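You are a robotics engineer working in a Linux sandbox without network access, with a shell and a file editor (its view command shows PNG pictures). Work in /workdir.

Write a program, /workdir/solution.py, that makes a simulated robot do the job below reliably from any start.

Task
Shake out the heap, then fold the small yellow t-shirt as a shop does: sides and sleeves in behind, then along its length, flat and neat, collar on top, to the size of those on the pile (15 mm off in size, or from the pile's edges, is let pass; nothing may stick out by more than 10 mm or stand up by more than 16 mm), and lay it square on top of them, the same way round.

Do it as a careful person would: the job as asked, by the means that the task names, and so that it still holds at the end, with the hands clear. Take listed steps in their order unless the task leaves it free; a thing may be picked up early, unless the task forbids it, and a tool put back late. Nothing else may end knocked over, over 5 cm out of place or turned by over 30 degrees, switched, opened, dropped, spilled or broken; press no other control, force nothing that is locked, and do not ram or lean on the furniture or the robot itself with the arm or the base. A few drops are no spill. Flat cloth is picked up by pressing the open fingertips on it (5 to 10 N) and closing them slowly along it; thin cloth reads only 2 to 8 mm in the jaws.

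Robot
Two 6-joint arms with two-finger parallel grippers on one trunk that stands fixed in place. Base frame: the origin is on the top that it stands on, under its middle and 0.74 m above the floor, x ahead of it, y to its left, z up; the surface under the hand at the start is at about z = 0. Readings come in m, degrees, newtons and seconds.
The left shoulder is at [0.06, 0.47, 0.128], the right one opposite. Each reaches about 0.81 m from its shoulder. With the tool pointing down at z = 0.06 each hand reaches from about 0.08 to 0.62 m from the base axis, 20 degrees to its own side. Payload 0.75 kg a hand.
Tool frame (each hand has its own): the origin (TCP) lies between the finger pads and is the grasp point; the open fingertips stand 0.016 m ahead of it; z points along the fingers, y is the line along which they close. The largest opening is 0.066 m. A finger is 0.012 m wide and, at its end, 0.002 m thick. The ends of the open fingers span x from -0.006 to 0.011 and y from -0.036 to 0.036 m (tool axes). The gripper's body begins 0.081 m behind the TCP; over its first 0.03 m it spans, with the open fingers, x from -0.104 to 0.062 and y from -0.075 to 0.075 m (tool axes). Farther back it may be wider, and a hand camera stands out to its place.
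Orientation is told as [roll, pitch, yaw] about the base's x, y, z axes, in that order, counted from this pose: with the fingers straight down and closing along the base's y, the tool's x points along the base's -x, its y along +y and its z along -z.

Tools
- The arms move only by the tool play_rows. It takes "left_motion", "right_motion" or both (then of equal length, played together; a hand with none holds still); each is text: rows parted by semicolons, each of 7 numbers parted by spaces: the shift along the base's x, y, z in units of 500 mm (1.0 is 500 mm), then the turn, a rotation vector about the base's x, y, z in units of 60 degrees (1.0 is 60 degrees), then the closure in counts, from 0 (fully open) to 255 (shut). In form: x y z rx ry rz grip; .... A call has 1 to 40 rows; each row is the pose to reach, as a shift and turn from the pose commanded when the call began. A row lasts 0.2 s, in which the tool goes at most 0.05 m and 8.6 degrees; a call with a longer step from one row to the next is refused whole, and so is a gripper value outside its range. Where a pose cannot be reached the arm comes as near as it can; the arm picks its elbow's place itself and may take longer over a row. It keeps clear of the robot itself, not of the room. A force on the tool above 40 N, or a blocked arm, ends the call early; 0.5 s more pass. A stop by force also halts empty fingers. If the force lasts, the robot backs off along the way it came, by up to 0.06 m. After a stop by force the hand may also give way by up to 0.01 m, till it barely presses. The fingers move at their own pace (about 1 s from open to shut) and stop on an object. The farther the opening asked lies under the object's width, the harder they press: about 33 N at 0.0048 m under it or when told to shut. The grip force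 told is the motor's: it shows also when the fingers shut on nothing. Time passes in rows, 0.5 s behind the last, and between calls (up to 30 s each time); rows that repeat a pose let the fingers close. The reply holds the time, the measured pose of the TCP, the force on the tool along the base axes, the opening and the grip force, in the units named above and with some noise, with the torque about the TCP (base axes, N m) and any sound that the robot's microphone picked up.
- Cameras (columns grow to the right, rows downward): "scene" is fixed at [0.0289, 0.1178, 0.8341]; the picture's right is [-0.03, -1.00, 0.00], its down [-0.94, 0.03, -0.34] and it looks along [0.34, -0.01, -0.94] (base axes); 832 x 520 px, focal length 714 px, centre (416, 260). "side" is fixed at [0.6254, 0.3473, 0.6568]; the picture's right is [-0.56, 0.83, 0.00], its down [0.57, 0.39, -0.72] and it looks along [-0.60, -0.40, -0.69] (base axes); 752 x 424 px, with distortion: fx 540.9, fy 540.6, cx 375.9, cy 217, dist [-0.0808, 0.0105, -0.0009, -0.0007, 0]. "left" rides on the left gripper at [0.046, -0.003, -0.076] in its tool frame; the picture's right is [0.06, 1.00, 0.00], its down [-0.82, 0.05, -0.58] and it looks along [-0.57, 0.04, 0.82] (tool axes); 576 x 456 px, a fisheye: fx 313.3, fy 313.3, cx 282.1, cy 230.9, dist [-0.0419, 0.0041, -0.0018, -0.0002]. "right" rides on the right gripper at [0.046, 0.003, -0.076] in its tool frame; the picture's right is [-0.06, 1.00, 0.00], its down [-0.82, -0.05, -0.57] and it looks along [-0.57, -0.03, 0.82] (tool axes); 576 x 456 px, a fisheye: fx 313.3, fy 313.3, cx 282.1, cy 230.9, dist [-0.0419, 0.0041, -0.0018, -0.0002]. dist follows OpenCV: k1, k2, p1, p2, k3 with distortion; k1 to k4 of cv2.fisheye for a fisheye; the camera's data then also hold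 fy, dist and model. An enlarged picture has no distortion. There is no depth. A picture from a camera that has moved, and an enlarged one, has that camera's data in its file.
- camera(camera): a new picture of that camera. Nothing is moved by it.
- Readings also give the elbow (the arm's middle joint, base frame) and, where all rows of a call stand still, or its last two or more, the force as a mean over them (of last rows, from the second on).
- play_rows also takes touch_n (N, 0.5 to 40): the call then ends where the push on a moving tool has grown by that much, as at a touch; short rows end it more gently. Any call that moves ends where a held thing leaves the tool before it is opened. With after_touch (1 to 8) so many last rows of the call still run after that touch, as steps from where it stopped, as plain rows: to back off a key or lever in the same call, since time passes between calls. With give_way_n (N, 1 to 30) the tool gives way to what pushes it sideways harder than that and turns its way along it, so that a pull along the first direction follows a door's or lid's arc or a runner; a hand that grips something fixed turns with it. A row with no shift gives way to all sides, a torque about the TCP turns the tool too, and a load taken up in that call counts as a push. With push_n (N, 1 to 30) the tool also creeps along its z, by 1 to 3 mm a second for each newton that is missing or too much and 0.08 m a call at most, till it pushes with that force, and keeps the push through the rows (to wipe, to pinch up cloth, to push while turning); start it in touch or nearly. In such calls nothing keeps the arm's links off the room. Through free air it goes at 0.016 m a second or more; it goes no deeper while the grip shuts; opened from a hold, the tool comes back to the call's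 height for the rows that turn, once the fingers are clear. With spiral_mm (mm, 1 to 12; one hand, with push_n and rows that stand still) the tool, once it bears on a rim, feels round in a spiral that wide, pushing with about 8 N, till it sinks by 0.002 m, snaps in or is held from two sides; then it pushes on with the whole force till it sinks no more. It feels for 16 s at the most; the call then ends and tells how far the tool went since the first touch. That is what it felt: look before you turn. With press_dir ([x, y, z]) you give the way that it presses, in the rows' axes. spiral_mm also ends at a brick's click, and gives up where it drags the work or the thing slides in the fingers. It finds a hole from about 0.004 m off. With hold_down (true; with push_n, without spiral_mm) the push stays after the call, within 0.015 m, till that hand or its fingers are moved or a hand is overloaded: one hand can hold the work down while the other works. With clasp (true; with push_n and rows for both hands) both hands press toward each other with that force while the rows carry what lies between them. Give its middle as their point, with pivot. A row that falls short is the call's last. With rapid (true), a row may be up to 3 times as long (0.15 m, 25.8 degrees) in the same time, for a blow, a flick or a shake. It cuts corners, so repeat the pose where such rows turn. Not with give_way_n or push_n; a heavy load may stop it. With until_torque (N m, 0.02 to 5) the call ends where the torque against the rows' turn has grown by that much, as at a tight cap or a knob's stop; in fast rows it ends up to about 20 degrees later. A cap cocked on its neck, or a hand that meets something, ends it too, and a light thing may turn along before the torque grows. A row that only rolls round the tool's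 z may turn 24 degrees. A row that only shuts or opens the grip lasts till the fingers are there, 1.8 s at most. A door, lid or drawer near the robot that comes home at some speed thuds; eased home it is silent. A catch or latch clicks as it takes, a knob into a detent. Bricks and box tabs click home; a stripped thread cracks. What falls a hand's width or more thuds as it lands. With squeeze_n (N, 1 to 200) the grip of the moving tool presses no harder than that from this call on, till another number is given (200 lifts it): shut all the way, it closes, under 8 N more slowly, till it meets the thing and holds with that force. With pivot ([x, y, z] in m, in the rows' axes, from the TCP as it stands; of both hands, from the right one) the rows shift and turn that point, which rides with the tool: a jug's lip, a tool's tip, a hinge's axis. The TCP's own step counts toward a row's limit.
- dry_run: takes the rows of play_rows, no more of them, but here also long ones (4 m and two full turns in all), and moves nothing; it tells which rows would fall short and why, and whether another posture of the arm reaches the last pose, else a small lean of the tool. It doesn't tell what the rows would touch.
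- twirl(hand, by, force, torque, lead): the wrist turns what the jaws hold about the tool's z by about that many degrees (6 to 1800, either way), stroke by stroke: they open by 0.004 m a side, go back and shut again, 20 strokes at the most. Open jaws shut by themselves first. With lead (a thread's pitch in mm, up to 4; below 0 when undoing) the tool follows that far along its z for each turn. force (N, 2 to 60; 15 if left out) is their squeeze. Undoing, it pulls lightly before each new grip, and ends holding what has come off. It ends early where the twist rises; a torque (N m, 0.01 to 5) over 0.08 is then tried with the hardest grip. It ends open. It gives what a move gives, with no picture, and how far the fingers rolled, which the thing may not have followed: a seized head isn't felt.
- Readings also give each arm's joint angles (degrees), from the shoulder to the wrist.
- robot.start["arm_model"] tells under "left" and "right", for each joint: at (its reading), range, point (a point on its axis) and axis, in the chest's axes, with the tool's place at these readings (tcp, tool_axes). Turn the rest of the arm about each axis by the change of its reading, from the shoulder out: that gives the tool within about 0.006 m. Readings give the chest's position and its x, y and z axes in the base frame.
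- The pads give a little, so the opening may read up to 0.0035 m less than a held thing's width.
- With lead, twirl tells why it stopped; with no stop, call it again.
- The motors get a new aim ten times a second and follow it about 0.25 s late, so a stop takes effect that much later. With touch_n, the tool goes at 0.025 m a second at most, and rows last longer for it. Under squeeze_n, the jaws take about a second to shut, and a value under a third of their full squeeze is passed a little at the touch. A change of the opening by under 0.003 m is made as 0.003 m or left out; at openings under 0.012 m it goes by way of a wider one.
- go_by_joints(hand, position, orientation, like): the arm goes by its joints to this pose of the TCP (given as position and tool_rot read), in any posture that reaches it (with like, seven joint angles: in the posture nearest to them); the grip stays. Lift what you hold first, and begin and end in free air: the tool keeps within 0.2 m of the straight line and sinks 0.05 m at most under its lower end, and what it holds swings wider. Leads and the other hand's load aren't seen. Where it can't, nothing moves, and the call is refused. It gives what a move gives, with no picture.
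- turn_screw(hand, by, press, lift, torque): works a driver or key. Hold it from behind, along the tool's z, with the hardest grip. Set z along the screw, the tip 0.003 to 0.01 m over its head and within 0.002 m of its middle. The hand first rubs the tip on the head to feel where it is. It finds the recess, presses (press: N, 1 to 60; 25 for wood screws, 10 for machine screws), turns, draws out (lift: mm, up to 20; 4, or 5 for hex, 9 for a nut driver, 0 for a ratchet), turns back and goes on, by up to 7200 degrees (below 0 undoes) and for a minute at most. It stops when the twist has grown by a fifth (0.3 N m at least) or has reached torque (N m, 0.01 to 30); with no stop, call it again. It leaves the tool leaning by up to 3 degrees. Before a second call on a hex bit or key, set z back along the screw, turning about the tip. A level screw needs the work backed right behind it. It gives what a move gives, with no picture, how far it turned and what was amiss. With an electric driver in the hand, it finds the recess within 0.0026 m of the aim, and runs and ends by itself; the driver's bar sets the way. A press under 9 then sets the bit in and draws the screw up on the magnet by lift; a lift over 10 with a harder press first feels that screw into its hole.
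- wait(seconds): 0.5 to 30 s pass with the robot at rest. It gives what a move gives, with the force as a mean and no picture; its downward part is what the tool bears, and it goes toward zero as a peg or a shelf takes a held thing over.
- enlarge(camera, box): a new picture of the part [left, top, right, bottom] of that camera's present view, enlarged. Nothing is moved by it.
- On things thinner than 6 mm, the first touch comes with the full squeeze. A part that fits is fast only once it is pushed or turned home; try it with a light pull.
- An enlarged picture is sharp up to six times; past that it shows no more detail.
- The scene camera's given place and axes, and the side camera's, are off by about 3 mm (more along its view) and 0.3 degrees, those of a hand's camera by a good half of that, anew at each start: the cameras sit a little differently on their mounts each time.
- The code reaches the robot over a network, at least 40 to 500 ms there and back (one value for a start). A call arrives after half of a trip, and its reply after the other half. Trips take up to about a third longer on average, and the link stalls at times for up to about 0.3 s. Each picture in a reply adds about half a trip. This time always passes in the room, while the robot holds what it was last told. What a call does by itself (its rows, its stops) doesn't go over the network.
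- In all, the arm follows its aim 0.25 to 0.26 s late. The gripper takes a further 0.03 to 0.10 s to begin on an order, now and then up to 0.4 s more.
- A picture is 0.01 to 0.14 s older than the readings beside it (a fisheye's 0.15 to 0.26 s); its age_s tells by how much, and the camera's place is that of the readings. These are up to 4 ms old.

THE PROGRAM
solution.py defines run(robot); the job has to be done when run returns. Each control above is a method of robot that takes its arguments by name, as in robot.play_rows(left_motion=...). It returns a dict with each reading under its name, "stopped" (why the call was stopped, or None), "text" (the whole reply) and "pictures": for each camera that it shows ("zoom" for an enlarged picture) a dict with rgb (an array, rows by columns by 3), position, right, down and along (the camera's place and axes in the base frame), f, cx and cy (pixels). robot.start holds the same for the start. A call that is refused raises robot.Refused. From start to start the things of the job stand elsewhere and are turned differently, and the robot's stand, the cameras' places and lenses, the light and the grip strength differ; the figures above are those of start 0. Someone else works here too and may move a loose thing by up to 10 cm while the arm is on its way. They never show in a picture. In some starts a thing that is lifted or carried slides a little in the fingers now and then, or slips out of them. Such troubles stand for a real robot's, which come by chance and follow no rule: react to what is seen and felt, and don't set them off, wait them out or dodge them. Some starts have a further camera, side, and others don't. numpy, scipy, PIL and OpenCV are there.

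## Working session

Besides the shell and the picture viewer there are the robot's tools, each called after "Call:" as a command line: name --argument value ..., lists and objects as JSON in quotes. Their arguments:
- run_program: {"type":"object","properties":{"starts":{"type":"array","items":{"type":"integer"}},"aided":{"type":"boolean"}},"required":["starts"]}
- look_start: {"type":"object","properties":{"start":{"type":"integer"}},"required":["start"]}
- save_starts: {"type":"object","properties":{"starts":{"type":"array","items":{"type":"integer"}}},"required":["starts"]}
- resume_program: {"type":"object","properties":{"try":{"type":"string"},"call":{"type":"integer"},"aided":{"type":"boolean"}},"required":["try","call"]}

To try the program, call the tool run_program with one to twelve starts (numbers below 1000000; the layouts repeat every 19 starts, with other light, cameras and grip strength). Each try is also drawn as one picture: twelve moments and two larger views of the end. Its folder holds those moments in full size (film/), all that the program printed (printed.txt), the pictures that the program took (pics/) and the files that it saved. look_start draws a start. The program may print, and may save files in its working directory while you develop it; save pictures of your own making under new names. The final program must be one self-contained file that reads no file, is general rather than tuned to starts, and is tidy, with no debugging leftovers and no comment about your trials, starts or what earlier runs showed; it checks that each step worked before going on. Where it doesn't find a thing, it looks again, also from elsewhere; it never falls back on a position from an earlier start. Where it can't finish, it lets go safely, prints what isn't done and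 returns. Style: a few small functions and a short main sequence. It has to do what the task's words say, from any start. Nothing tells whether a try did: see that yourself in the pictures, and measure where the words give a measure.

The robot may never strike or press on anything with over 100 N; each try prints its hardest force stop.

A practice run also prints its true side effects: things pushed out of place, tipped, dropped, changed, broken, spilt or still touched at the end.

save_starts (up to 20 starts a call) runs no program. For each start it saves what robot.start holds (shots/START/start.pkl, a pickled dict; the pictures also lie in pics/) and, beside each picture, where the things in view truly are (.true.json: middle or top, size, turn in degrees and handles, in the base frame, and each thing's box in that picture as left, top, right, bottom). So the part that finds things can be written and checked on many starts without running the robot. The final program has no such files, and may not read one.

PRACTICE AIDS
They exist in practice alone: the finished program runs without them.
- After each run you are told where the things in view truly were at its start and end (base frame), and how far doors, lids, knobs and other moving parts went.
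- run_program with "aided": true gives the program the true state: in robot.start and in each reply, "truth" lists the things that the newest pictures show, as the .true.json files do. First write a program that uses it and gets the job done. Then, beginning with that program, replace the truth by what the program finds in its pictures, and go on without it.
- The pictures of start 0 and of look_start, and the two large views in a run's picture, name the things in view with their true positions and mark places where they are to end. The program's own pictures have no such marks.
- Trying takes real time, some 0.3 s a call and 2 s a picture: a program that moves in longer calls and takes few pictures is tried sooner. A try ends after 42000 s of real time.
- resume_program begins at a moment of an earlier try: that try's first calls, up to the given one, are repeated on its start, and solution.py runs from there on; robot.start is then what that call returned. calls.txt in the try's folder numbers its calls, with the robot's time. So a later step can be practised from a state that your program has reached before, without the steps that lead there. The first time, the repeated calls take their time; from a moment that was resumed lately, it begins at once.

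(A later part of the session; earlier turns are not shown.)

```bash
cd /workdir; sed -n 1,420p dev/job.py
```

```text
CAMERAS = ('scene', 'side', 'left')
FIRST = {}                       # the fixed cameras' pictures before anything is moved


def usable(arms, cameras=CAMERAS):
    return [c for c in cameras if (not arms.holds(c) if c in HANDS else c in arms.robot.start['pictures'])]


def look(arms, camera, about=None, width=None):
    """A picture, enlarged to a width round the place if one is given; a hand goes there for it and comes back."""
    if camera in HANDS:
        back, view = arms.spot[camera], spot((max(0.24, about[0] - 0.1), np.clip(about[1], 0.05, 0.48)), 0.27, 0)
        arms.move({camera: [raised(back, 0.2), view, view]}, gap=JAWS)
    picture = arms.robot.camera(camera=camera)['pictures'][camera]
    if width:
        size = np.array(picture['rgb'].shape[1::-1])
        half = size * min(0.5, width / 2 * picture['f'] / dist(about, picture['position']) / size[0])
        uv = np.clip(project(picture, about), half, size - half)
        picture = arms.robot.enlarge(camera=camera, box=[int(v) for v in (*(uv - half), *(uv + half))])['pictures']['zoom']
    if camera in HANDS:
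        arms.move({camera: [raised(back, 0.2), back]})
    return picture


def see(arms, colour, z, cameras=CAMERAS, about=(0.38, 0.08)):
    """The patch of that colour, whose edges lie at height z; further cameras fill in what the first one misses."""
    mask, blind = np.zeros(GRID.shape[:2], bool), True
    for camera in usable(arms, cameras):
        picture = look(arms, camera, about)
        plan, first = plan_view(picture, z), plan_view(FIRST.get(camera, picture), z)
        in_view = ndimage.binary_erosion(ndimage.binary_fill_holes(plan.any(-1)), iterations=3, border_value=1)
        mask = mask | blind & in_view & colour(plan, first)
        if mask.any():
            blind, about = blind & ~in_view, GRID[mask].mean(0)
            if not (blind & ndimage.binary_dilation(mask, iterations=2)).any():
                break
    mask = largest(mask, mask)
    if not mask.any():
        raise Mishap(f'nothing {colour.__name__} is in sight')
    return Patch(mask)


def bounds(patch, facing):
    """The frame and the size of the smallest rectangle round the patch."""
    middle, _, angle = cv2.minAreaRect((patch.outline * 1000).astype('f4'))
    frame = np.array([*np.divide(middle, 1000), near_angle(angle, facing, 90)])
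    return frame, np.ptp(within(frame, patch.outline), axis=0)


def extents(patch, frame, way, places):
    """How far the patch reaches toward one side of the frame (way, in degrees), at places along that side."""
    out, along = within(frame + (0, 0, way), patch.outline).T
    return np.array([out[abs(along - place) < 0.003].max(initial=0) for place in places])


def neckline(picture, frame, z, step=0.0005):
    """How clearly a seam curves as deep below the shirt's far end as the collar's does in front; None where it can't be seen."""
    plan = plan_view(picture, z, placed(frame, np.dstack(np.mgrid[0.03:-0.12:-step, 0.09:-0.09:-step])))
    cloth = yellowness(plan, 2) > 0.25
    edge = np.argmax(largest(cloth, cloth).any(1))
    if not 10 < edge < 130 or not plan[edge - 10, 180].any() or cloth[edge + 80:edge + 160, 100:260].mean() < 0.98:
        return None
    dark = ndimage.gaussian_filter(np.log(plan[edge:edge + 170, 70:290, 1] + 10.0), (1.3, 3), order=(2, 0))
    depth, middle, radius, across = np.mgrid[0.053:0.079:step, -0.028:0.028:29j, 0.035:0.06:4j, -0.026:0.026:27j]
    seams = ndimage.map_coordinates(dark, [(depth - across ** 2 / (2 * radius)) / step, (0.055 - middle - across) / step], order=1)
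    return np.percentile(seams, 30, axis=-1).max() / np.median(abs(dark[80:]))


def collar_on_top(arms, frame, z):
    """Whether the front of the collar shows, with no cloth beyond it; the frame lies at the collar's top."""
    for camera in usable(arms):
        clearness = neckline(look(arms, camera, [*placed(frame, (-0.05, 0)), z], 0.3), frame, z)
        note('collar', camera, str(clearness)[:5])  # DBG
        if clearness is not None:
            return clearness > 3
    raise Mishap('the collar is not in sight')


# ---------------------------------------------------------------- shaking out

FLAT = np.array([0.515, 0.045, 0])         # where both hands reach both fold lines
LANE = np.array([(0.15, -0.08), (0.6, 0.22)])


def draw_out(arms, over, lane):
    """Lift the shirt with the left hand, shake it and trail it along a lane."""
    h = 'left'
    high, dip, first = spot((0.27, 0.03), 0.58, -60), spot((0.27, 0.03), 0.48, -60), spot(lane[0], 0.48, -60)
    arms.move({h: [spot(over, 0.25, -60), high]})
    arms.move({h: [dip, high, dip, high, high]}, 0.14, rapid=True)
    arms.move({h: [raised(first, 0.5), first, first, spot((0.1, 0.9) @ lane, 0.06, -60), spot(lane[1], 0.02, -60)]},
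              [0.04, 0.04, 0.04, 0.028, 0.014])
    if not arms.holds(h):
        raise Mishap('the cloth slipped from the fingers')


def trail(arms, shirt, xy):
    """Draw the shirt out from one point until it lies long; gives the end still held and the loose end."""
    h = 'left'
    for tries_left in 2, 1, 0:
        inward = GRID[(dist(GRID, shirt.nearest(xy)) < 0.05) & (shirt.field < 0)].mean(0)
        pinch(arms, {h: spot(xy, 0, near_angle(heading(inward - xy) + 90, arms.azimuth(h, xy), 180))}, middle=shirt.middle)
        draw_out(arms, (xy + shirt.middle) / 2, LANE)
        shirt = see(arms, yellow, 0.004)
        xy = shirt.tip(dist(shirt.outline, LANE[1]))
        note('rope', dist(xy, LANE[1]))  # DBG
        if dist(xy, LANE[1]) > 0.33:
            return shirt, LANE[1], xy
        let_go(arms, [h], 0.045)
        arms.move({h: [spot(LANE[1], 0.13, -60)]})
    raise Mishap('the heap stays bunched')


def spread(arms, shirt, left, right):
    """Take the shirt by two points, shake it out between the hands and lay it down away from the robot."""
    yaw = {h: 0 if arms.holds(h) else -90 * SIDE[h] for h in HANDS}
    def hold(span):
        return {h: spot((0, SIDE[h] * span / 2), 0, yaw[h]) for h in HANDS}
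    start, above = np.array([*(left + right) / 2, near_angle(heading(left - right) - 90, 0)]), np.array([0.3, 0.06, 0])
    pinch(arms, {h: w for h, w in posed(hold(dist(left, right)), start).items() if not arms.holds(h)}, middle=shirt.middle)
    carry(arms, hold(min(dist(left, right), 0.415)), [((start + above) / 2, 0.2)], 0.045)
    wide = hold(min(dist(left, right) + 0.03, 0.415))
    carry(arms, wide, [(above, 0.44)], 0.045)
    carry(arms, wide, [(above, 0.38, (0.07, 0)), (above, 0.45)] * 2 + [(above, 0.44)], 0.14, rapid=True)
    carry(arms, wide, [(above, z, (-0.15, 0)) for z in (0.4, 0.36, 0.33)] + [(above, 0.012, (0.24, 0))], [0.035] * 3 + [0.03])
    let_go(arms)
    park(arms)


def lift_hem(arms, frame, corners, z):
    """Raise the hem so that the collar falls out, and draw the shirt back to the folding place."""
    def hold(inward):
        return {h: spot(corners[h] - (0, inward * SIDE[h]), 0, 0) for h in HANDS}
    bunched = np.clip((0.249 - dist(*corners.values())) / 2, 0, 0.012)
    lifted = hold(0.016 - bunched)
    pinch(arms, posed(hold(0.004), frame), 0.038, frame[:2])
    carry(arms, lifted, [(FLAT, 0.16, (0.21, 0)), (FLAT, 0.27, (0.28, 0)), (FLAT, 0.32, (0.37, 0)), (FLAT, z, (0.36, 0))])
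    carry(arms, lifted, [(FLAT, 0.2, (0.18, 0)), (FLAT, 0.05, (0.05, 0), (15, 0)), (FLAT, 0.004, (0, 0), (15, 0))], [0.04, 0.04, 0.025])
    let_go(arms, gap=0.044)
    carry(arms, hold(-bunched), [(FLAT, 0.012, (-0.004, 0), (10, 0))], 0.01)
    park(arms)


def turn_over(arms, shirt, frame):
    """Swing the shirt a quarter turn by its sleeves, and spread it again with the hands changed over."""
    hold = {h: spot((-0.088, 0.158 * SIDE[h]), 0, -45 * SIDE[h]) for h in HANDS}
    swung = np.array([0.35, 0.01, -90])
    pinch(arms, posed(hold, frame), 0.038, shirt.middle)
    carry(arms, hold, [(frame, 0.15), (np.array([0.42, 0.08, -30]), 0.33), (swung, 0.33, (-0.05, 0)), (swung, 0.27, (-0.05, 0)),
                       (swung, 0.012, (0.088, 0))], [0.04, 0.04, 0.04, 0.03, 0.03])
    let_go(arms)
    park(arms)
    shirt = see(arms, yellow, 0.004)
    spread(arms, shirt, *(shirt.tip(-dist(shirt.outline, placed(swung, (0.05, -0.35 * SIDE[h])))) for h in HANDS))


def lies_flat(shirt, frame, match, body, square):
    across = within(frame, shirt.outline)[:, 1]
    return (match['collar'] > 0.55 and match['collar'] + match['shoulders'] > 1.3 and min(square.values()) > 0.8
            and close_to(frame, body, 0.022, 5) and min(across.max(), -across.min()) > 0.16)


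def shake_out(arms):
    """Work until the shirt lies flat, front up, in the folding place; gives its shape and frame."""
    lifts, stuck = 0, False
    for _ in range(24):
        shirt = see(arms, yellow, 0.004)
        (frame, match), (body, square) = SHIRT.fit(shirt), BODY.fit(shirt, range(-24, 25, 4))
        note('fit', frame, list(match.values()), body, list(square.values()), shirt.area)  # DBG
        flat = lies_flat(shirt, frame, match, body, square) and close_to(frame, FLAT, 0.045, 8)
        if flat and collar_on_top(arms, frame, 0.005):
            return shirt, frame
        seen = within(body, shirt.outline)
        hem = {h: seen[np.argmax(seen @ [-1, SIDE[h]] - (seen[:, 0] > -0.3))] + (0.018, -0.018 * SIDE[h]) for h in HANDS}
        hem_free = abs(body[2]) < 35 and shirt.area > 0.066 and min(square.values()) > (0.55 if shirt.area > 0.095 else 0.72)
        cuffs = [shirt.tip(shirt.outline @ toward(frame[2] - 75 * SIDE[h])) for h in HANDS]
        cuffs_free = (match['collar'] + match['shoulders'] > 1.4 and abs(frame[2]) > 105 and shirt.area > 0.055
                      and dist(*cuffs) > 0.31 and all(arms.radius(h, xy) < 0.65 for h, xy in zip(HANDS, cuffs)))
        try:
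            if flat and not stuck:
                turn_over(arms, shirt, frame)
            elif hem_free and lifts < 3 and not stuck:
                lift_hem(arms, body, hem, (0.32, 0.38, 0.35)[lifts])
                lifts += 1
                continue
            elif cuffs_free and not stuck:
                spread(arms, shirt, *cuffs)
            else:
                far = np.maximum(0, dist(shirt.outline, arms.shoulder['left'][:2]) - 0.6)
                core = shirt.outline.mean(0) + 0.1 * toward(30) * (shirt.area > 0.04)
                spread(arms, *trail(arms, shirt, shirt.tip(dist(shirt.outline, core) - 3 * far, 0.013)))
            lifts, stuck = 0, False
        except Mishap as trouble:
            print(f'Taking a new hold: {trouble}.')
            clear_hands(arms)
            lifts, stuck = 0, not stuck
    raise Mishap('the shirt would not lie flat')


# ---------------------------------------------------------------- folding

FOLD, UPPER_HALF = 0.0785, 0.205           # the fold lines, from the shirt's middle and from the top of its collar
PILE_SIZE, PILE_TOP = np.array([0.199, 0.18]), 0.041


def pair(half, left, right):
    """A hold from both sides, the fingers leaning inward by so many degrees."""
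    return {'left': spot((0, half), 0, -90, (0, -left)), 'right': spot((0, -half), 0, 90, (0, right))}


def pat(arms, hold, frame, places, z, gap):
    """Press the creases down with the open fingertips."""
    carry(arms, hold, [(frame, z + 0.11, places[0])] + [(frame, z + up, place) for place in places for up in (0.055, 0.018, 0, 0, 0.055)],
          0.048, gap=gap)
    park(arms, hold)


def fold_side(arms, shirt, frame, goal, s):
    """Lift the shirt along a fold line, so that the side and sleeve hang, and lay it down over them."""
    line = np.arange(-0.45, 0.03, 0.001)
    line = line[shirt.off(placed(frame, np.c_[line, 0 * line + s * FOLD])) < 0]
    if len(line) < 320:
        raise Mishap('the shirt has not stayed flat')
    def hold(stretch):
        return {h: spot((a, s * FOLD), 0, 0) for h, a in zip(HANDS[::s], (line[-1] - 0.024 + stretch, line[0] + 0.02 - stretch))}
    def station(where, z, inward, tilt=0):
        return where, z, (0, -s * inward), (0, -s * tilt)
    pinch(arms, posed(hold(0), frame), 0.036, placed(frame, (-0.2, s * 0.075)), evenly=True)
    carry(arms, hold(0.004), [station(frame, 0.08, 0.055), station(goal, 0.16, 0.12)], 0.03)
    carry(arms, hold(0.004), [station(goal, 0.16, 0.152)] * 3, 0.03, trim=True)
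    carry(arms, hold(0.004), [station(goal, 0.132, 0.126), station(goal, 0.05, 0.057, 15), station(goal, 0.016, 0.013, 28)], 0.02)
    let_go(arms, gap=0.02)
    carry(arms, hold(0.004), [station(goal, 0.06, -0.009, 25)], 0.018)
    park(arms)
    return see(arms, yellow, 0.008)


def fold_sides(arms, shirt, frame):
    """Fold both sides and sleeves in behind; gives the frame of the strip that is left."""
    goal, along = np.array([FLAT[0], -0.004, 0]), np.linspace(-0.35, -0.06, 30)
    shirt = fold_side(arms, shirt, frame, goal, -1)
    edge = -extents(shirt, goal, -90, along)
    slope, offset = np.polyfit(along, edge, 1)
    frame = np.array([*placed(goal, (0, offset + FOLD)), np.degrees(slope)])
    note('edge', frame, np.ptp(edge - slope * along))  # DBG
    if np.ptp(edge - slope * along) > 0.022 or dist(frame[:2], goal[:2]) > 0.045 or abs(frame[2]) > 10:
        raise Mishap('the first side is not folded straight')
    shirt = fold_side(arms, shirt, frame, frame, 1)
    strip, size = bounds(shirt, 0)
    widths = extents(shirt, strip, -90, along + 0.19) + extents(shirt, strip, 90, -along - 0.19)
    note('strip', strip, size, widths.min(), widths.mean(), widths.max()); profile(shirt, strip, (0.15, 0.08, 0, -0.08, -0.17))  # DBG
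    if max(abs(widths.mean() - 0.155), size[1] - widths.mean()) > 0.018 or np.ptp(widths) > 0.025 or size[0] < 0.365:
        raise Mishap('the sides are not folded in evenly')
    pat(arms, pair(size[1] / 2 - 0.02, 24, 24), strip, [(a, 0) for a in (0.125, 0.045, -0.035, -0.11, -0.162)], 0.002, 0.043)
    return strip


def make_strip(arms):
    for _ in range(4):
        flat = shake_out(arms)
        try:
            return fold_sides(arms, *flat)
        except Mishap as trouble:
            print(f'Shaking out again: {trouble}.')
            clear_hands(arms)
    raise Mishap('the sides would not fold in evenly')


def lay_down(arms, hold, frame):
    """Draw the hanging halves back over the pile's far edge, so that they land together, the hem half underneath."""
    def station(ahead, z, tilt=0):
        return frame, PILE_TOP + z, (ahead, 0.002), (tilt, 0)
    carry(arms, hold, [station(0.115, 0.24), station(0.148, 0.222)], 0.03)
    snap(arms, 'side')  # DBG
    for stations in [(0.15, 0.172), (0.06, 0.14)], [(-0.008, 0.099, 5)], [(-0.053, 0.05, 12), (-0.073, 0.022, 20)]:
        carry(arms, hold, [station(*numbers) for numbers in stations], 0.022, trim=True)
        snap(arms, 'side')  # DBG


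def misplaced(arms, pile):
    """How far the collar half, seen past the hands, lies off its place on the pile."""
    seen = within(pile, see(arms, yellow, 0.058, CAMERAS[:2]).outline)
    seen = seen[seen[:, 0] > 0.02]
    if len(seen) == 0 or not 0.15 < np.ptp(seen[:, 1]) < 0.21:
        return np.zeros(2)
    note('misplaced', seen[:, 0].max(), seen[:, 1].min(), seen[:, 1].max())  # DBG
    return np.array([0.75 * (seen[:, 0].max() - 0.102), (seen[:, 1].max() + seen[:, 1].min()) / 2 + 0.002])


def fold_onto(arms, shirt, pile):
    """Hang the strip from its middle, lay it on the pile and pat it flat."""
    strip, size = bounds(shirt, 0)
    note('strip1', strip, size); profile(shirt, strip, np.array([0.35, 0.15, -0.1, -0.35]) * size[0])  # DBG
    if size[0] < 0.365 or size[1] > 0.185 or abs(strip[2]) > 20:
        raise Mishap('the folded sides have come undone')
    left, right = (extents(shirt, strip, way, (-0.035, 0, 0.035)).max() for way in (90, -90))
    crease, hold = np.array([*placed(strip, (size[0] / 2 - UPPER_HALF, (left - right) / 2)), strip[2]]), pair(0.02, 34, 47)
    pinch(arms, posed(hold, crease), 0.056, evenly=True)
    carry(arms, hold, [(crease, 0.06), (crease, 0.285)], 0.03)
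    lay_down(arms, hold, pile)
    aim, off = pile, misplaced(arms, pile)
    if abs(off).max() > 0.004:
        aim = np.array([*placed(pile, -off.clip(-0.02, 0.02)), pile[2]])
        carry(arms, hold, [(pile, PILE_TOP + 0.06, (-0.04, 0), (12, 0)), (pile, PILE_TOP + 0.2, (0.07, 0))], 0.025)
        lay_down(arms, hold, aim)
        misplaced(arms, pile)  # DBG
    let_go(arms, gap=0.024)
    carry(arms, pair(0.03, 34, 47), [(aim, PILE_TOP + 0.07, (-0.095, 0), (15, 0))], 0.015, trim=True)
    carry(arms, pair(0.12, 0, 0), [(aim, PILE_TOP + 0.14, (-0.07, 0))])
    park(arms)
    pat(arms, {'left': spot((0, 0), 0, -90)}, pile, [(a, b) for a in (-0.053, 0.038) for b in (-0.02, 0.02, 0.058, -0.058)],
        PILE_TOP + 0.008, 0.048)


def check_fold(arms, shirt, pile):
    """Measure the folded shirt against the pile under it."""
    frame, size = bounds(shirt, pile[2])
    seen = within(pile, shirt.outline)
    overhang = np.array([seen.max(0), -seen.min(0)]) - PILE_SIZE / 2
    sticks_out = Patch(shirt.field < -0.015).off(shirt.outline).max() - 0.015
    print(f'Folded to {size[0] * 1000:.0f} x {size[1] * 1000:.0f} mm, up to {abs(overhang).max() * 1000:.0f} mm off the edges of the pile.')
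    note('check', size - PILE_SIZE, overhang, sticks_out, frame[2] - pile[2])  # DBG
    if max(*abs(size - PILE_SIZE), -overhang.min()) > 0.013 or max(overhang.max(), sticks_out) > 0.01 or abs(frame[2] - pile[2]) > 8:
        raise Mishap('the folded shirt does not match the pile')
    if not collar_on_top(arms, np.array([*placed(pile, (PILE_SIZE[0] / 2, 0)), pile[2]]), 0.055):
        raise Mishap('the collar does not lie neatly on top')


def take_off(arms, shirt, pile):
    """Take a badly laid shirt away from the pile and put it down beside it."""
    xy, z = placed(pile, (0.045, -0.045)), PILE_TOP + 0.004
    if shirt.off(xy[None])[0] > -0.01:
        xy = shirt.tip(dist(shirt.outline, pile[:2]))
        z = z * (abs(within(pile, xy)) < PILE_SIZE / 2 + 0.02).all()
    pinch(arms, {'left': spot(xy, z, -60)}, middle=shirt.middle)
    draw_out(arms, xy, np.array([(0.15, -0.07), (0.5, -0.04)]))
    clear_hands(arms)


# ---------------------------------------------------------------- the pile

def find_pile(arms, colour, about=(0.36, 0.42, 0)):
    """The pile's frame, by the outline of its top shirt, seen with the fixed cameras or else with the left hand's."""
    h, facing = 'left', round(about[2])
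    aside = spot((0.11, 0.18), 0.1, -70) if about[1] > 0.26 else PARK[h]
    arms.move({h: [raised(arms.spot[h], 0.17), raised(aside, 0.17), aside, aside]}, gap=JAWS)
    for cameras in CAMERAS, [h], [h]:
        try:
            patch = see(arms, colour, 0.03 if colour is green else 0.05, cameras, about)
        except Mishap:
            continue
        frame, match = FOLDED.fit(patch, range(facing - 56, facing + 57, 4))
        note('pile', cameras[0], frame, list(match.values()), patch.area)  # DBG
        if patch.area > 0.025 and np.mean(list(match.values())) > (0.7 if colour is green else 0.5):
            return frame
        about = patch.middle
    raise Mishap('the pile is not to be found')


def slide_pile(arms, pile, goal, colour=green):
    """Slide the pile by pressing lightly on its top."""
    h = 'left'
    for slack in 0.02, 0.03, 0.036:
        on = spot(pile, PILE_TOP + (0.003 if colour is green else 0.012), -40)
        arms.move({h: [raised(arms.spot[h], 0.15), raised(on, 0.13), raised(on, on[2] + 0.02), on]}, [0.048, 0.048, 0.045, 0.01], JAWS)
        arms.move({h: [on] * 6 + [spot(goal, on[2], on[3] + goal[2] - pile[2])] * 2}, 0.014, push_n=11)
        park(arms, [h])
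        pile = find_pile(arms, colour, goal)
        if close_to(pile, goal, slack, 12):
            return pile
    raise Mishap('the pile would not slide')


def push_pile(arms, pile, goal, way):
    """Push the pile along an arc by its lowest shirt; way is the side pushed toward, in degrees from the collar."""
    def behind(frame, back):
        facing = frame[2] + way
        return spot(frame[:2] - back * toward(facing), 0.012, frame[2] - way, 32 * toward(facing))
    h, half = 'left', 0.085 if way else 0.094
    bend = (pile + goal) / 2
    bend[:2] = pile[:2] + dist(pile[:2], goal[:2]) / 2 * toward(pile[2] + way)
    arc = [behind((1 - t) ** 2 * pile + 2 * t * (1 - t) * bend + t * t * goal, half) for t in np.linspace(0, 1, 5)]
    start, off = behind(pile, half + 0.035), raised(behind(goal, half + 0.035), 0.025)
    arms.move({h: [raised(arms.spot[h], 0.17), raised(start, 0.17), raised(start, 0.04), start]}, [0.048] * 3 + [0.015], JAWS)
    arms.move({h: arc + [arc[-1], off, raised(off, 0.17)]}, [0.012] + [0.018] * 6 + [0.045])


def return_pile(arms, pile, home):
    """Push the pile back to its place from the side, which leaves the top shirt untouched."""
    for _ in range(5):
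        turn = np.clip(2 * heading(home - pile) - 180 - pile[2], home[2] - 8, home[2] + 8) - pile[2]
        ahead, left = within(pile + (0, 0, turn / 2), home[:2])
        note('return', pile, home, turn, ahead, left)  # DBG
        if dist(pile[:2], home[:2]) < 0.025 or max(ahead, left) < 0.02:
            break
        if ahead > 0.03 and pile[1] < 0.22:
            goal, way = np.array([pile[0], 0.255, pile[2] - 2]), 90
        elif ahead > min(0.03, left):
            goal, way = np.array([*placed(pile, (ahead, 0)), pile[2]]), 0
        else:
            goal, way = np.array([*home[:2], pile[2] + np.clip(turn - 5, -220 * left, 220 * left)]), 90
        push_pile(arms, pile, goal, way)
        pile = find_pile(arms, yellow, goal)
    if not close_to(pile, home, 0.036, 22):
        slide_pile(arms, pile, home, yellow)


# ---------------------------------------------------------------- the job

def fold_shirt(arms):
    home = None
    for tries_left in reversed(range(5)):
        strip = make_strip(arms)
        pile = find_pile(arms, green)
        home = pile if home is None else home
        pile = slide_pile(arms, pile, np.array([0.3, strip[1] + 0.176, 0]))
        try:
            fold_onto(arms, see(arms, yellow, 0.008), pile)
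            check_fold(arms, see(arms, yellow, 0.052), pile)
```

```bash
cd /workdir; sed -n 420,460p dev/job.py; cat dev/dbg.py dev/v9.py; cat dev/q30.py; cat dev/k7.py; cat dev/fake.py
```

```text
            check_fold(arms, see(arms, yellow, 0.052), pile)
            break
        except Mishap as trouble:
            clear_hands(arms)
            if not tries_left:
                return_pile(arms, pile, home)
                raise
            print(f'Beginning again: {trouble}.')
            take_off(arms, see(arms, yellow, 0.03), pile)
            slide_pile(arms, find_pile(arms, green, pile), home)
            park(arms, ['left'])
    return_pile(arms, pile, home)


def run(robot):
    arms = Arms(robot)
    robot.arms = arms  # DBG
    try:
        for h in HANDS:
            arms.jump(h, PARK[h])
        FIRST.update({camera: look(arms, camera) for camera in usable(arms, CAMERAS[:2])})
        try:
            fold_shirt(arms)
        finally:
            clear_hands(arms)
        print('The shirt lies folded on the pile.')
    except (Mishap, robot.Refused) as trouble:
        print(f'Not done: {trouble}.')

# ================================================================ DEBUG
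import builtins, os, time, traceback
T0 = time.time()
try: START = int(os.getcwd().split('start')[-1].split('_')[0])
except ValueError: START = int(os.environ.get('START', 0))
def print(*a):
    with open('log.txt', 'a') as f: builtins.print(*a, file=f)
def note(*a):
    print('  ', *[x if isinstance(x, str) else str(np.round(x, 3).tolist()).replace(', ', ',') for x in a])
TRUTH = {}
class Spy:
    def __init__(s, robot):
        s.r, s.start, s.Refused, s.arms, s.n, s.shots, s.last = robot, robot.start, robot.Refused, None, 0, 0, None
        s.note(s.start)
        if 'arm_model' not in s.start or 'left_position' not in s.start:
            s.start = dict(robot.wait(seconds=0.5), arm_model={h: {'point': [0, [0.06, 0.47 * SIDE[h], 0]]} for h in HANDS})
            s.start['pictures'] = {c: robot.camera(camera=c)['pictures'][c] for c in ('scene', 'side')}
    def note(s, r):
        for t in r.get('truth') or []:
            if 'yellow t-shirt' in t['name']: TRUTH['shirt'] = t
            if 'folded green' in t['name']: TRUTH['pile'] = t
            if 'folded orange' in t['name']: TRUTH['under'] = t
    def __getattr__(s, name):
        def call(**k):
            r = s.last = getattr(s.r, name)(**k); s.n += 1; s.note(r)
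            if name in ('play_rows', 'go_by_joints'):
                tag = '/'.join(f.name for f in traceback.extract_stack()[-6:-1] if f.name not in ('call', 'play', 'move', 'run', 'main', 'carry', '<module>', '_run_code'))
                hs = [h for h in HANDS if h + '_motion' in k or k.get('hand') == h]
                extra = [l for l in r['text'].split('\n') if not l.startswith(('left_', 'right_', 'chest', 'time_s', 'stops so far', 'hardest press')) and 'joints allow' not in l]
                print(f"#{s.n} {r['time_s']:.1f}s/{time.time()-T0:.0f} {tag}", *[f"| {h[0]} {np.round(s.arms.spot[h][:3] * 1000).astype(int).tolist()} e{np.round(1000 * (r[h + '_position'] - s.arms.pose[h][0])).astype(int).tolist()} F{np.round(r[h + '_ft_force']).astype(int).tolist()} w{r[h + '_grip_width'] * 1000:.1f}".replace(', ', ',') for h in hs], *(['!!'] if any(extra) else []), *extra)
            return r
        return call
_see, _look, PICS = see, look, []
def look(arms, camera, about=None, width=None):
    p = _look(arms, camera, about, width); PICS.append((camera, p)); return p
def see(arms, colour, z, cameras=CAMERAS, about=(0.38, 0.08)):
    if arms.reading['time_s'] > CAP and traceback.extract_stack()[-2].name == 'shake_out': raise TimeoutError
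    try:
        P = None; PICS.clear()
        P = _see(arms, colour, z, cameras, about)
        return P
    finally:
        s = arms.robot; im = 0; t = TRUTH.get('shirt')
        for c, p in PICS[::-1]:
            v = plan_view(p, z)[:, :, ::-1]; im = np.where(v.any(-1, keepdims=True), v, im).astype('u1')
        im = np.ascontiguousarray(im)
        if t and colour is yellow:
            note('truth', t['own_corners'], 'neck', t['neck'], 'open', t['lies_open'], 'top', t['top_z'])
            for p, col in zip(t['own_corners'] + [t['neck']], [(0, 0, 255), (255, 0, 255), (255, 0, 0), (255, 255, 0), (0, 255, 0)]):
                cv2.circle(im, tuple(int(v) for v in to_map(p[:2])), 7, col, 2)
        if z > 0.02 and 'pile' in TRUTH:
            p = np.array([*TRUTH['pile']['centre'][:2], TRUTH['pile']['yaw'] + 90])
            note('truepile', p, 'under', within(p, TRUTH['under']['centre'][:2]) if 'under' in TRUTH else '', *(['BOX', within(p, np.array(t['corners'])[:, :2]), 'top', t['top_z']] if colour is yellow and t else []))
        if P is not None:
            for p in P.outline[::12]: cv2.circle(im, tuple(int(v) for v in to_map(p)), 1, (255, 255, 255), -1)
            np.save(f'out{s.shots:02d}.npy', P.outline.astype('f4'))
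        x0 = 0 if P is not None and P.middle[1] > 0.27 else 260
        im = im[30:630, x0:x0 + 620].copy(); cv2.putText(im, f'{s.n} ' + traceback.extract_stack()[-2].name, (5, 590), 0, 1.3, (0, 0, 255), 3)
        print(f'   top{s.shots:02d} (call {s.n})', *[c for c, p in PICS])
        cv2.imwrite(f'top{s.shots:02d}.jpg', im); s.shots += 1
def snap(arms, *cams):
    for c in cams:
        try:
            if c == 'side':
                p = np.mean([arms.spot[h][:3] for h in HANDS if arms.gap[h] == 0] or [[0.31, 0.2, 0.1]], 0) * [1, 1, 0.55]
                if 'side' not in TRUTH: TRUTH['side'] = arms.robot.camera(camera=c)['pictures'][c]
                size = np.array(TRUTH['side']['rgb'].shape[1::-1])
                uv = np.clip(project(TRUTH['side'], p), [150, 94], size - [150, 94])
                r = arms.robot.enlarge(camera=c, box=[int(v) for v in (*(uv - [150, 94]), *(uv + [150, 94]))])['pictures']['zoom']
            else:
                r = arms.robot.camera(camera=c)['pictures'][c]
            cv2.imwrite(f'snap{arms.robot.n:03d}.jpg', r['rgb'][:, :, ::-1])
        except (arms.robot.Refused, KeyError): pass
import pickle
def touch_pictures(arms, spots):
    return
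    if dist(spots['left'][:2], spots['right'][:2]) > 0.1: return
    mid = (spots['left'][:2] + spots['right'][:2]) / 2
    out = {'reading': {k: v for k, v in arms.reading.items() if k not in ('pictures', 'truth')}, 'spots': spots}
    for c in usable(arms, CAMERAS[:2]): out[c] = _look(arms, c, mid, 0.3)
    for h in HANDS: out[h] = arms.robot.camera(camera=h)['pictures'][h]
    for c in ('scene', 'side', *HANDS):
        out[c] = dict(out[c]); cv2.imwrite(f'touch{arms.robot.n:03d}_{c}.jpg', out[c].pop('rgb')[:, :, ::-1], [cv2.IMWRITE_JPEG_QUALITY, 97])
    pickle.dump(out, open(f'touch{arms.robot.n:03d}.pkl', 'wb'))
def true_face_up(frame):
    c = np.array(TRUTH['shirt']['own_corners'])[:, :2]
    return within(frame, c[3])[1] > within(frame, c[2])[1]
def profile(patch, frame, aheads):
    q = within(frame, patch.outline); t = TRUTH.get('shirt')
    edges = [[f(q[abs(q[:, 0] - a) < 0.004, 1], initial=0) for f in (np.max, np.min)] for a in aheads]
    note('profile', edges, *(['neck', within(frame, t['neck'][:2]), 'own', within(frame, np.array(t['own_corners'])[:, :2])] if t else []))
def zooms(arms, pile):
    for c in usable(arms, CAMERAS[:2]):
        p = _look(arms, c, [*pile[:2], 0.05], 0.42)
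        cv2.imwrite(f'pack_{c}{arms.robot.n:03d}.jpg', p['rgb'][:, :, ::-1])
_collar = collar_on_top
def collar_on_top(arms, frame, z):
    r = _collar(arms, frame, z)
    if z < 0.02: note('FACE', str('shirt' in TRUTH and true_face_up(frame)), frame, 'said', str(r))
    return r
_check_fold, CHECKS = check_fold, []
def check_fold(arms, packet, pile):
    q = within(pile, packet.outline); CHECKS.append(1)
    note('packet', *bounds(packet, 0), q.min(0), q.max(0), pile); profile(packet, pile, (0.06, 0, -0.07))
    zooms(SPY[0].arms, pile)
    late = SPY[0].arms.reading['time_s'] > LIMIT
    try: _check_fold(arms, packet, pile)
    except Mishap as e:
        note('CHECK FAILED', str(e))
        if not late: raise
    if FORCE and len(CHECKS) == 1 and not late: raise Mishap('forced')
_run, SPY = run, []
def run(robot):
    SPY.append(Spy(robot)); note('VARIANT', VARIANT)
    try: _run(SPY[0])
    except TimeoutError: return note('CAPPED')
    except Exception: print(traceback.format_exc()); raise
    if 'pile' in TRUTH:
        arms = SPY[0].arms; arms.move({'left': [spot((0.11, 0.18), 0.17, -70), spot((0.11, 0.18), 0.1, -70)]})
        packet = see(arms, yellow, 0.052); pile = np.array([*TRUTH['pile']['centre'][:2], TRUTH['pile']['yaw'] + 90]); q = within(pile, packet.outline)
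        note('final', *bounds(packet, pile[2]), q.min(0), q.max(0), pile); profile(packet, pile, (0.06, 0, -0.07)); zooms(arms, pile)

LIMIT, CAP, ALL_FACES, FORCE = 560, 800, False, False
VARIANT = [0]
from q28 import *
from mont import mont
from scipy import ndimage
def pic(f):
    c=json.load(open(f[:-4]+'.json')); c['rgb']=cv2.imread(f)[:,:,::-1].copy()
    for k in('position','right','down','along'): c[k]=np.array(c[k])
    return c
def packets(runs):
  for run in runs:
   for d in sorted(glob.glob(f'runs/{run}_start*'),key=num):
    L=open(d+'/log.txt').read().split('\n')
    for i,l in enumerate(L):
        if l.startswith('   truth'): own,neck=arrs(l)[:2]; top=float(l.split()[-1])
        if l.startswith('   top'): f=d+f'/out{l.split()[0][3:]}.npy'; n=int(l.split('call ')[1].split(')')[0])
        if l.startswith('   packet '):
            z=[x for x in sorted(glob.glob(d+'/pics/*_zoom.png')) if int(x.split('/')[-1][:3])>n]
            j=[x for x in sorted(glob.glob(d+'/pack_scene*.jpg')) if int(x[-7:-4])>n][0]; sm=lambda f:cv2.resize(cv2.imread(f),(40,25),interpolation=cv2.INTER_AREA)*1.
            z=z[np.argmin([abs(sm(x)-sm(j)).mean() for x in z]):]
            yield run,num(d),arrs(l)[-1],patch(np.load(f)),[pic(x) for x in z[:2]],own,neck,top
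if __name__=='__main__':
  ims=[]
  for run,s,pile,P,pics,own,neck,top in packets(sys.argv[1:]):
    step=.0005; q=within(pile,P.outline); far=q[:,0].max()
    plan=S.plan_view(pics[0],0.055,placed(pile,np.dstack(np.mgrid[0.01:-0.23:-step,0.12:-0.12:-step])+(far,0)))
    dark=ndimage.gaussian_filter(np.log(plan[20:,:,1]+10.),(1.3,3),order=(2,0))
    depth,middle,radius,across=np.mgrid[0.035:0.11:step,-0.036:0.036:25j,0.035:0.06:4j,-0.026:0.026:27j]
    seams=ndimage.map_coordinates(dark,[(depth-across**2/(2*radius))/step,(0.12-middle-across)/step],order=1)
    c=np.percentile(seams,30,axis=-1).max(2)/np.median(abs(dark[60:220,100:300])); p=c.max(1)
    pk=[k for k in range(1,len(p)-1) if p[k]==p[max(0,k-5):k+6].max() and p[k]>1.3]
    print(run,s,'far-neck',r(far-within(pile,neck[:2])[0]),'hem-neck',r(within(pile,own[:2,:2])[:,0]-within(pile,neck[:2])[0]),[(round(35+k/2),round(p[k],1).item()) for k in pk],top)
    im=(plan[:,:,::-1]*(170/np.median(plan[200:300,150:250,0]))).clip(0,255).astype('u1').copy(); cv2.putText(im,f'{run} {s}',(60,400),0,1.2,(255,0,0),2); ims.append(im)
  mont(ims,'dev/m.png',7,280,280)
from fake import *
A=setup(2); S.SPY.append(A.robot); S.touch_pictures=lambda *a:0
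pa=A.play
def play(rows,**k):
    if len(rows)==2:
        g=[];o=[]
        for (a,_),(b,_) in zip(*rows.values()):
            P=[];oo=[]
            for h,w in zip(rows,(a,b)):
                p,r=A.pose_at(h,w); P.append(p+r.apply([[.104,y,z] for y in np.linspace(-.03,.03,7) for z in (.081,.096,.111)]))
                z=r.apply(S.DOWN); oo+=[np.degrees(np.arccos(min(1,-z[2]))),1000*S.dist(p+S.TIP*z,w[:3])]
            g.append(((P[0][:,1].min()-P[1][:,1].max()),S.dist(P[0][:,None],P[1]).min())); o.append(oo)
        builtins.print(np.round(a[:3],3),np.round(np.min(g,0)*1000).astype(int).tolist(),np.round(np.min(o,0))[::2],np.round(np.max(o,0)))
    pa(rows,**k)
A.play=play
for st,p in [([.32,-.004,0],[.29,.205,-2]),([.32,-.004,0],[.315,.195,3])]:
  st,p=np.array(st),np.array(p)
  S.see=lambda *a,**k:rect(p+[0.015,-.015,0],-.1,.1,.088)
  S.fold_onto(A,rect(st,-.195,.195,.075),p); builtins.print()
print(''.join(l for l in open('log.txt') if '!!' in l), A.reading['time_s'])
"""Kinematic stand-in: checks row limits; prints lean, roll and hand gaps."""
import sys,pickle,os,builtins
sys.path.insert(0,'/workdir')
import numpy as np
from scipy.spatial.transform import Rotation as Rot
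import solution as S
class Fake:
    class Refused(Exception): pass
    def __init__(s,i):
        s.start=pickle.load(open(f'/workdir/shots/{i}/start.pkl','rb')); s.st={k:v for k,v in s.start.items() if k!='pictures'}; s.st['text']=''
    def get(s,h): return np.array(s.st[h+'_position']),Rot.from_euler('xyz',s.st[h+'_tool_rot'],degrees=True)
    def put(s,h,p,r): s.st[h+'_position']=list(p); s.st[h+'_tool_rot']=list(r.as_euler('xyz',degrees=True))
    def go_by_joints(s,hand,position,orientation,**k):
        s.put(hand,position,Rot.from_euler('xyz',orientation,degrees=True)); return dict(s.st)
    def wait(s,seconds): return dict(s.st)
    def play_rows(s,rapid=False,**k):
        notes={}
        for h in S.HANDS:
            if h+'_motion' not in k: continue
            p0,r0=pp,pr=s.get(h); rows=k[h+'_motion'].split(';'); assert len(rows)<=40
            sh=np.array([.06,.47*S.SIDE[h],.128])
            for row in rows:
                v=np.array(row.split(),float); p=p0+v[:3]*.5; r=Rot.from_rotvec(v[3:6]*60,degrees=True)*r0
                m=3 if rapid else 1
                assert np.linalg.norm(p-pp)<=.05*m and np.degrees((r*pr.inv()).magnitude())<=8.6*m and 0<=v[6]<=255
                body=p+r.apply([[x,y,.081] for x in(.104,-.062) for y in(-.075,.075)])
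                if body[:,2].min()<0.0: notes[h+' body z']=round(body[:,2].min(),3)
                if np.linalg.norm(p-sh)>.76: notes[h+' far']=round(np.linalg.norm(p-sh),3)
                z=r.apply([0,0,-1]); yaw=(S.tilted(S.unit(z[:2])*np.degrees(np.arccos(min(1,-z[2])))).inv()*r).as_rotvec(degrees=True)[2]
                rel=S.near_angle(yaw-S.heading(p-sh),0)
                wr=p+r.apply([0,0,.2])-sh
                if np.hypot(*wr[:2])<.165: notes[h+' wrist']=round(np.hypot(*wr[:2]),3)
                if abs(rel)>135: notes[h+' roll']=round(rel)
                pp,pr=p,r
            s.put(h,p,r); s.st[h+'_grip_width']=max(.003,.066*(1-v[6]/255))
        s.st['time_s']+=.2*len(rows)+.7
        return dict(s.st,text=str(notes) if notes else '')
    def enlarge(s,camera,box): return {'pictures':{'zoom':s.start['pictures'][camera]}}
    def camera(s,camera): return {'pictures':{camera:s.start['pictures'][camera]}}
def setup(i=6):
    os.makedirs('/tmp/fk',exist_ok=True); os.chdir('/tmp/fk'); open('log.txt','w')
    r=S.Spy(Fake(i)); A=r.arms=S.Arms(r)
    for h in S.HANDS: A.jump(h,S.PARK[h])
    return A
def poly(pts):
    import cv2
    m=np.zeros(S.GRID.shape[:2],'u1'); cv2.fillPoly(m,[S.to_map(pts).astype('i4')],1); return S.Patch(m>0)
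def flat(frame):
    h=S.SHIRT.points[:len(S.SHIRT.points)//2]; return poly(S.placed(frame,np.vstack([h,h[::-1]*[1,-1]])))
def rect(frame,a0,a1,w=.09): return poly(S.placed(frame,[(a0,w),(a1,w),(a1,-w),(a0,-w)]))
```

```bash
cd /workdir; cat dev/q22.py; cat dev/q27.py; cat dev/q28.py; cat dev/q32.py; cat dev/mont.py; ls runs | tail -40; df -h . | tail -1
```

```text
import sys,glob,re,json,numpy as np
num=lambda d:int(d.split('start')[1].split('_')[0])
def arrs(l): return [np.array(json.loads(x)) for x in re.findall(r'\[[-\d.,\[\]e]+\]',l)]
r=lambda v:str(np.round(np.array(v,float)*1000).astype(int).tolist()).replace(', ',',')
for d in sorted(glob.glob(f'runs/{sys.argv[1]}_start*'),key=num):
    if len(sys.argv)>2 and str(num(d)) not in sys.argv[2].split(','): continue
    L=open(d+'/log.txt').read().split('\n'); t=0; seq=''; top=''
    print('==',num(d),[l for l in L if 'VARIANT' in l][0].split()[-1])
    def out(*a):
        global seq
        print(f'  {t:.0f}s {top}',seq,*a); seq=''
    for i,l in enumerate(L):
        if l.startswith('#'): t=float(l.split()[1].split('s')[0])
        if l.startswith('   top'): top=l.split()[0][3:]
        if l.startswith('   fit'):
            nxt=next((x for x in L[i+1:] if x.startswith('#') and 'pinch' in x),'')
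            seq+='H' if 'lift_hem' in nxt else 'T' if 'trail' in nxt else 'C' if 'spread' in nxt else ''
        if l.startswith('   FACE'): w=l.split(); out('FACE',w[1],*w[4:])
        if l.startswith('   edge'): edge=l.split()[-1]
        if l.startswith('   strip '):
            p=arrs(L[i+1]); out('strip',edge,r(arrs(l)[1]),r(l.split()[-3:]),'w',r(p[0][:,0]-p[0][:,1]),*(['neck',r(p[1][1]),'own',r(p[2][:,1])] if len(p)>1 else []))
        if l.startswith('   packet'):
            a=arrs(l);p=arrs(L[i+1]); tp=[x for x in L[:i] if x.startswith('   truepile')]
            out(l.split()[0],r(a[1]),'lo',r(a[2]),'hi',r(a[3]),'w',r(p[0][:,0]-p[0][:,1]),*(['neck',r(p[1]),'hem',r(p[2][:2]),'top',tp[-1].split()[-1]] if tp else []))
        if 'CHECK FAILED' in l: print('       FAILED',l.split()[3])
        if l.startswith('   misplaced'): seq+=r(l.split()[1:])
        if l and l[0] not in '# ' and not l.startswith(('Folded to','The shirt lies','Beginning again: the folded shirt')) or 'CAPPED' in l: out(l[:90])
import sys,glob,re,json,numpy as np
sys.path.insert(0,'.')
from solution import within,placed
num=lambda d:int(d.split('start')[1].split('_')[0])
def arrs(l): return [np.array(json.loads(x)) for x in re.findall(r'\[[-\d.,\[\]e]+\]',l)]
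r=lambda v:str(np.round(np.array(v,float)*1000).astype(int).tolist()).replace(', ',',')
for run in sys.argv[1:]:
  for d in sorted(glob.glob(f'runs/{run}_start*'),key=num):
    L=open(d+'/log.txt').read().split('\n'); o=[]
    for i,l in enumerate(L):
        if l.startswith('   truth'): own,neck=arrs(l)[:2]
        if l.startswith('   top'): out=np.load(d+f'/out{l.split()[0][3:]}.npy')
        if l.startswith('   FACE'):
            f=arrs(l)[0]; q=within(f,out); o=[num(d),'flat',r(f[:2]),round(f[2]),'n',r(within(f,neck[:2])[1]),'sl',r([q[:,1].min(),q[:,1].max()]),'hem',r(within(f,own[:2,:2])[:,1])]
        if 'fold_side/pinch/shut' in l: o+=['g'+'/'.join(re.findall(r' w([\d.]+)',l))]
        if l.startswith(('   edge','   strip ')):
            f=np.array([*neck[:2],arrs(l)[0][2]]); q=within(f,out)
            o+=['|','R',r([q[abs(q[:,0]-a)<.004,1].min() for a in(-.025,-.07,-.15)])]
            if 'strip' in l: print(*o,'L',r([q[abs(q[:,0]-a)<.004,1].max() for a in(-.025,-.07,-.15)]))
            else: o+=['ny',r(neck[1])]
import sys,glob,re,json,numpy as np,cv2
sys.path.insert(0,'.')
import solution as S
from solution import within,placed
num=lambda d:int(d.split('start')[1].split('_')[0])
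def arrs(l): return [np.array(json.loads(x)) for x in re.findall(r'\[[-\d.,\[\]e]+\]',l)]
r=lambda v:str(np.round(np.array(v,float)*1000).astype(int).tolist()).replace(', ',',')
def patch(out):
    m=np.zeros(S.GRID.shape[:2],'u1'); cv2.fillPoly(m,[np.round(S.to_map(out)).astype('i4')],1); return S.Patch(m>0)
if __name__=='__main__':
 for run in sys.argv[1:]:
  for d in sorted(glob.glob(f'runs/{run}_start*'),key=num):
    L=open(d+'/log.txt').read().split('\n')
    for i,l in enumerate(L):
        if l.startswith('   truth'): own,neck=arrs(l)[:2]
        if l.startswith('   top'): f=d+f'/out{l.split()[0][3:]}.npy'
        if l.startswith('   strip '):
            P=patch(np.load(f)); strip,size=S.bounds(P,0)
            shifts=np.mgrid[0.17:0.22:0.002,-0.04:0.04:0.002].reshape(2,-1).T
            pts=S.SHIRT.parts['collar']; pts=pts[abs(pts[:,1])<.062]
            c=np.minimum(abs(P.off(placed(strip,pts+shifts[:,None]))),0.006).mean(1)
            core=P.field<-.02
            so=S.ndimage.distance_transform_edt(~core)[P.field<0].max()-20
            print(run,num(d),'true',r(within(strip,neck[:2])[1]),'fit',r(shifts[c.argmin()]),round(c.min()*1000,1),'size',r(size),r(l.split()[-3:]),'so',round(so))
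        if l.startswith('   packet '):
            P=patch(np.load(f)); pile=arrs(l)[-1]; q=within(pile,P.outline); o=[]
            G=placed(pile,np.dstack(np.mgrid[-.15:.15:.001,-.15:.15:.001])); m=P.off(G)<0
            for k in 30,40,60:
                op=S.ndimage.binary_opening(m,np.ones((k,k))); o.append(round(S.ndimage.distance_transform_edt(~op)[m].max()))
            print('          packet',r(S.bounds(P,pile[2])[1]),r(q.min(0)),r(q.max(0)),'open',o)
from q28 import *
R=[]
for run in sys.argv[1:]:
  for d in sorted(glob.glob(f'runs/{run}_start*'),key=num):
    L=open(d+'/log.txt').read().split('\n')
    for i,l in enumerate(L):
        if l.startswith('   truth'): own,neck=arrs(l)[:2]
        if l.startswith('   top'): out=np.load(d+f'/out{l.split()[0][3:]}.npy')
        if 'fold_onto/pinch/shut' in l or 'fold_onto/shut' in l: g=re.findall(r' w([\d.]+)',l)
        def meas(ang):
            f=np.array([*neck[:2],ang]); q=within(f,out); q=q[(q[:,0]<-.01)&(q[:,0]>-.06)]
            return np.array([q[:,1].max(),-q[:,1].min()]),within(f,own[2:,:2])
        if l.startswith('   strip1'): e0,s0=meas(arrs(l)[0][2]); st=arrs(l); n0=st[1][0]/2-within(st[0],neck[:2])[0]
        if l.startswith('   packet '):
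            a=arrs(l); e1,s1=meas(a[-1][2]); nk=within(a[-1],neck[:2])[0]; hem=within(a[-1],own[:2,:2])[:,0].mean()
            print(run[1:],num(d),'LR',r(e0),'+',r(e1-e0),'g',*g,'slv',r(s0),r(s1[:,1]-s0[:,1]),'len',r(st[1][0]),r(n0),'up',r(nk-a[2][0]),'lo',r(hem-a[2][0]))
import sys,cv2,numpy as np
def mont(files,out,cols=2,w=832,h=None):
    ims=[]
    for f in files:
        im=cv2.imread(f) if isinstance(f,str) else f
        hh=h or int(w*520/832)
        s=min(w/im.shape[1],hh/im.shape[0])
        im=cv2.resize(im,(int(im.shape[1]*s),int(im.shape[0]*s)),interpolation=cv2.INTER_AREA if s<1 else cv2.INTER_CUBIC)
        c=np.zeros((hh,w,3),np.uint8); c[:im.shape[0],:im.shape[1]]=im
        if isinstance(f,str): cv2.putText(c,f.replace('runs/','').replace('/pics','').replace('.png','').replace('.jpg','').replace('start','s'),(3,13),0,0.45,(0,255,0),1)
        ims.append(c)
    while len(ims)%cols: ims.append(ims[0]*0)
    cv2.imwrite(out,np.vstack([np.hstack(ims[i:i+cols]) for i in range(0,len(ims),cols)]))
if __name__=='__main__':
    wh=sys.argv[2].split('x')
    mont(sys.argv[3:],'/workdir/dev/m.png',int(sys.argv[1]),int(wh[0]),int(wh[1]) if len(wh)>1 else None)
022_start3987
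023_start3829
023_start3929
023_start3950
024_start1900
024_start1983
024_start2084
024_start2106
024_start3829
024_start3863
024_start3887
024_start3909
024_start3929
024_start3950
024_start3952
024_start3987
025_start1900
025_start1983
025_start2064
025_start2084
025_start2106
025_start3829
025_start3887
025_start3909
025_start3929
025_start3950
025_start3952
025_start3987
026_start5701
026_start5835
026_start5969
026_start6103
026_start6237
026_start6371
026_start6506
026_start6640
026_start6782
026_start6897
026_start7042
026_start7180
/dev/vda        252G  4.1G   78G   5% /
```

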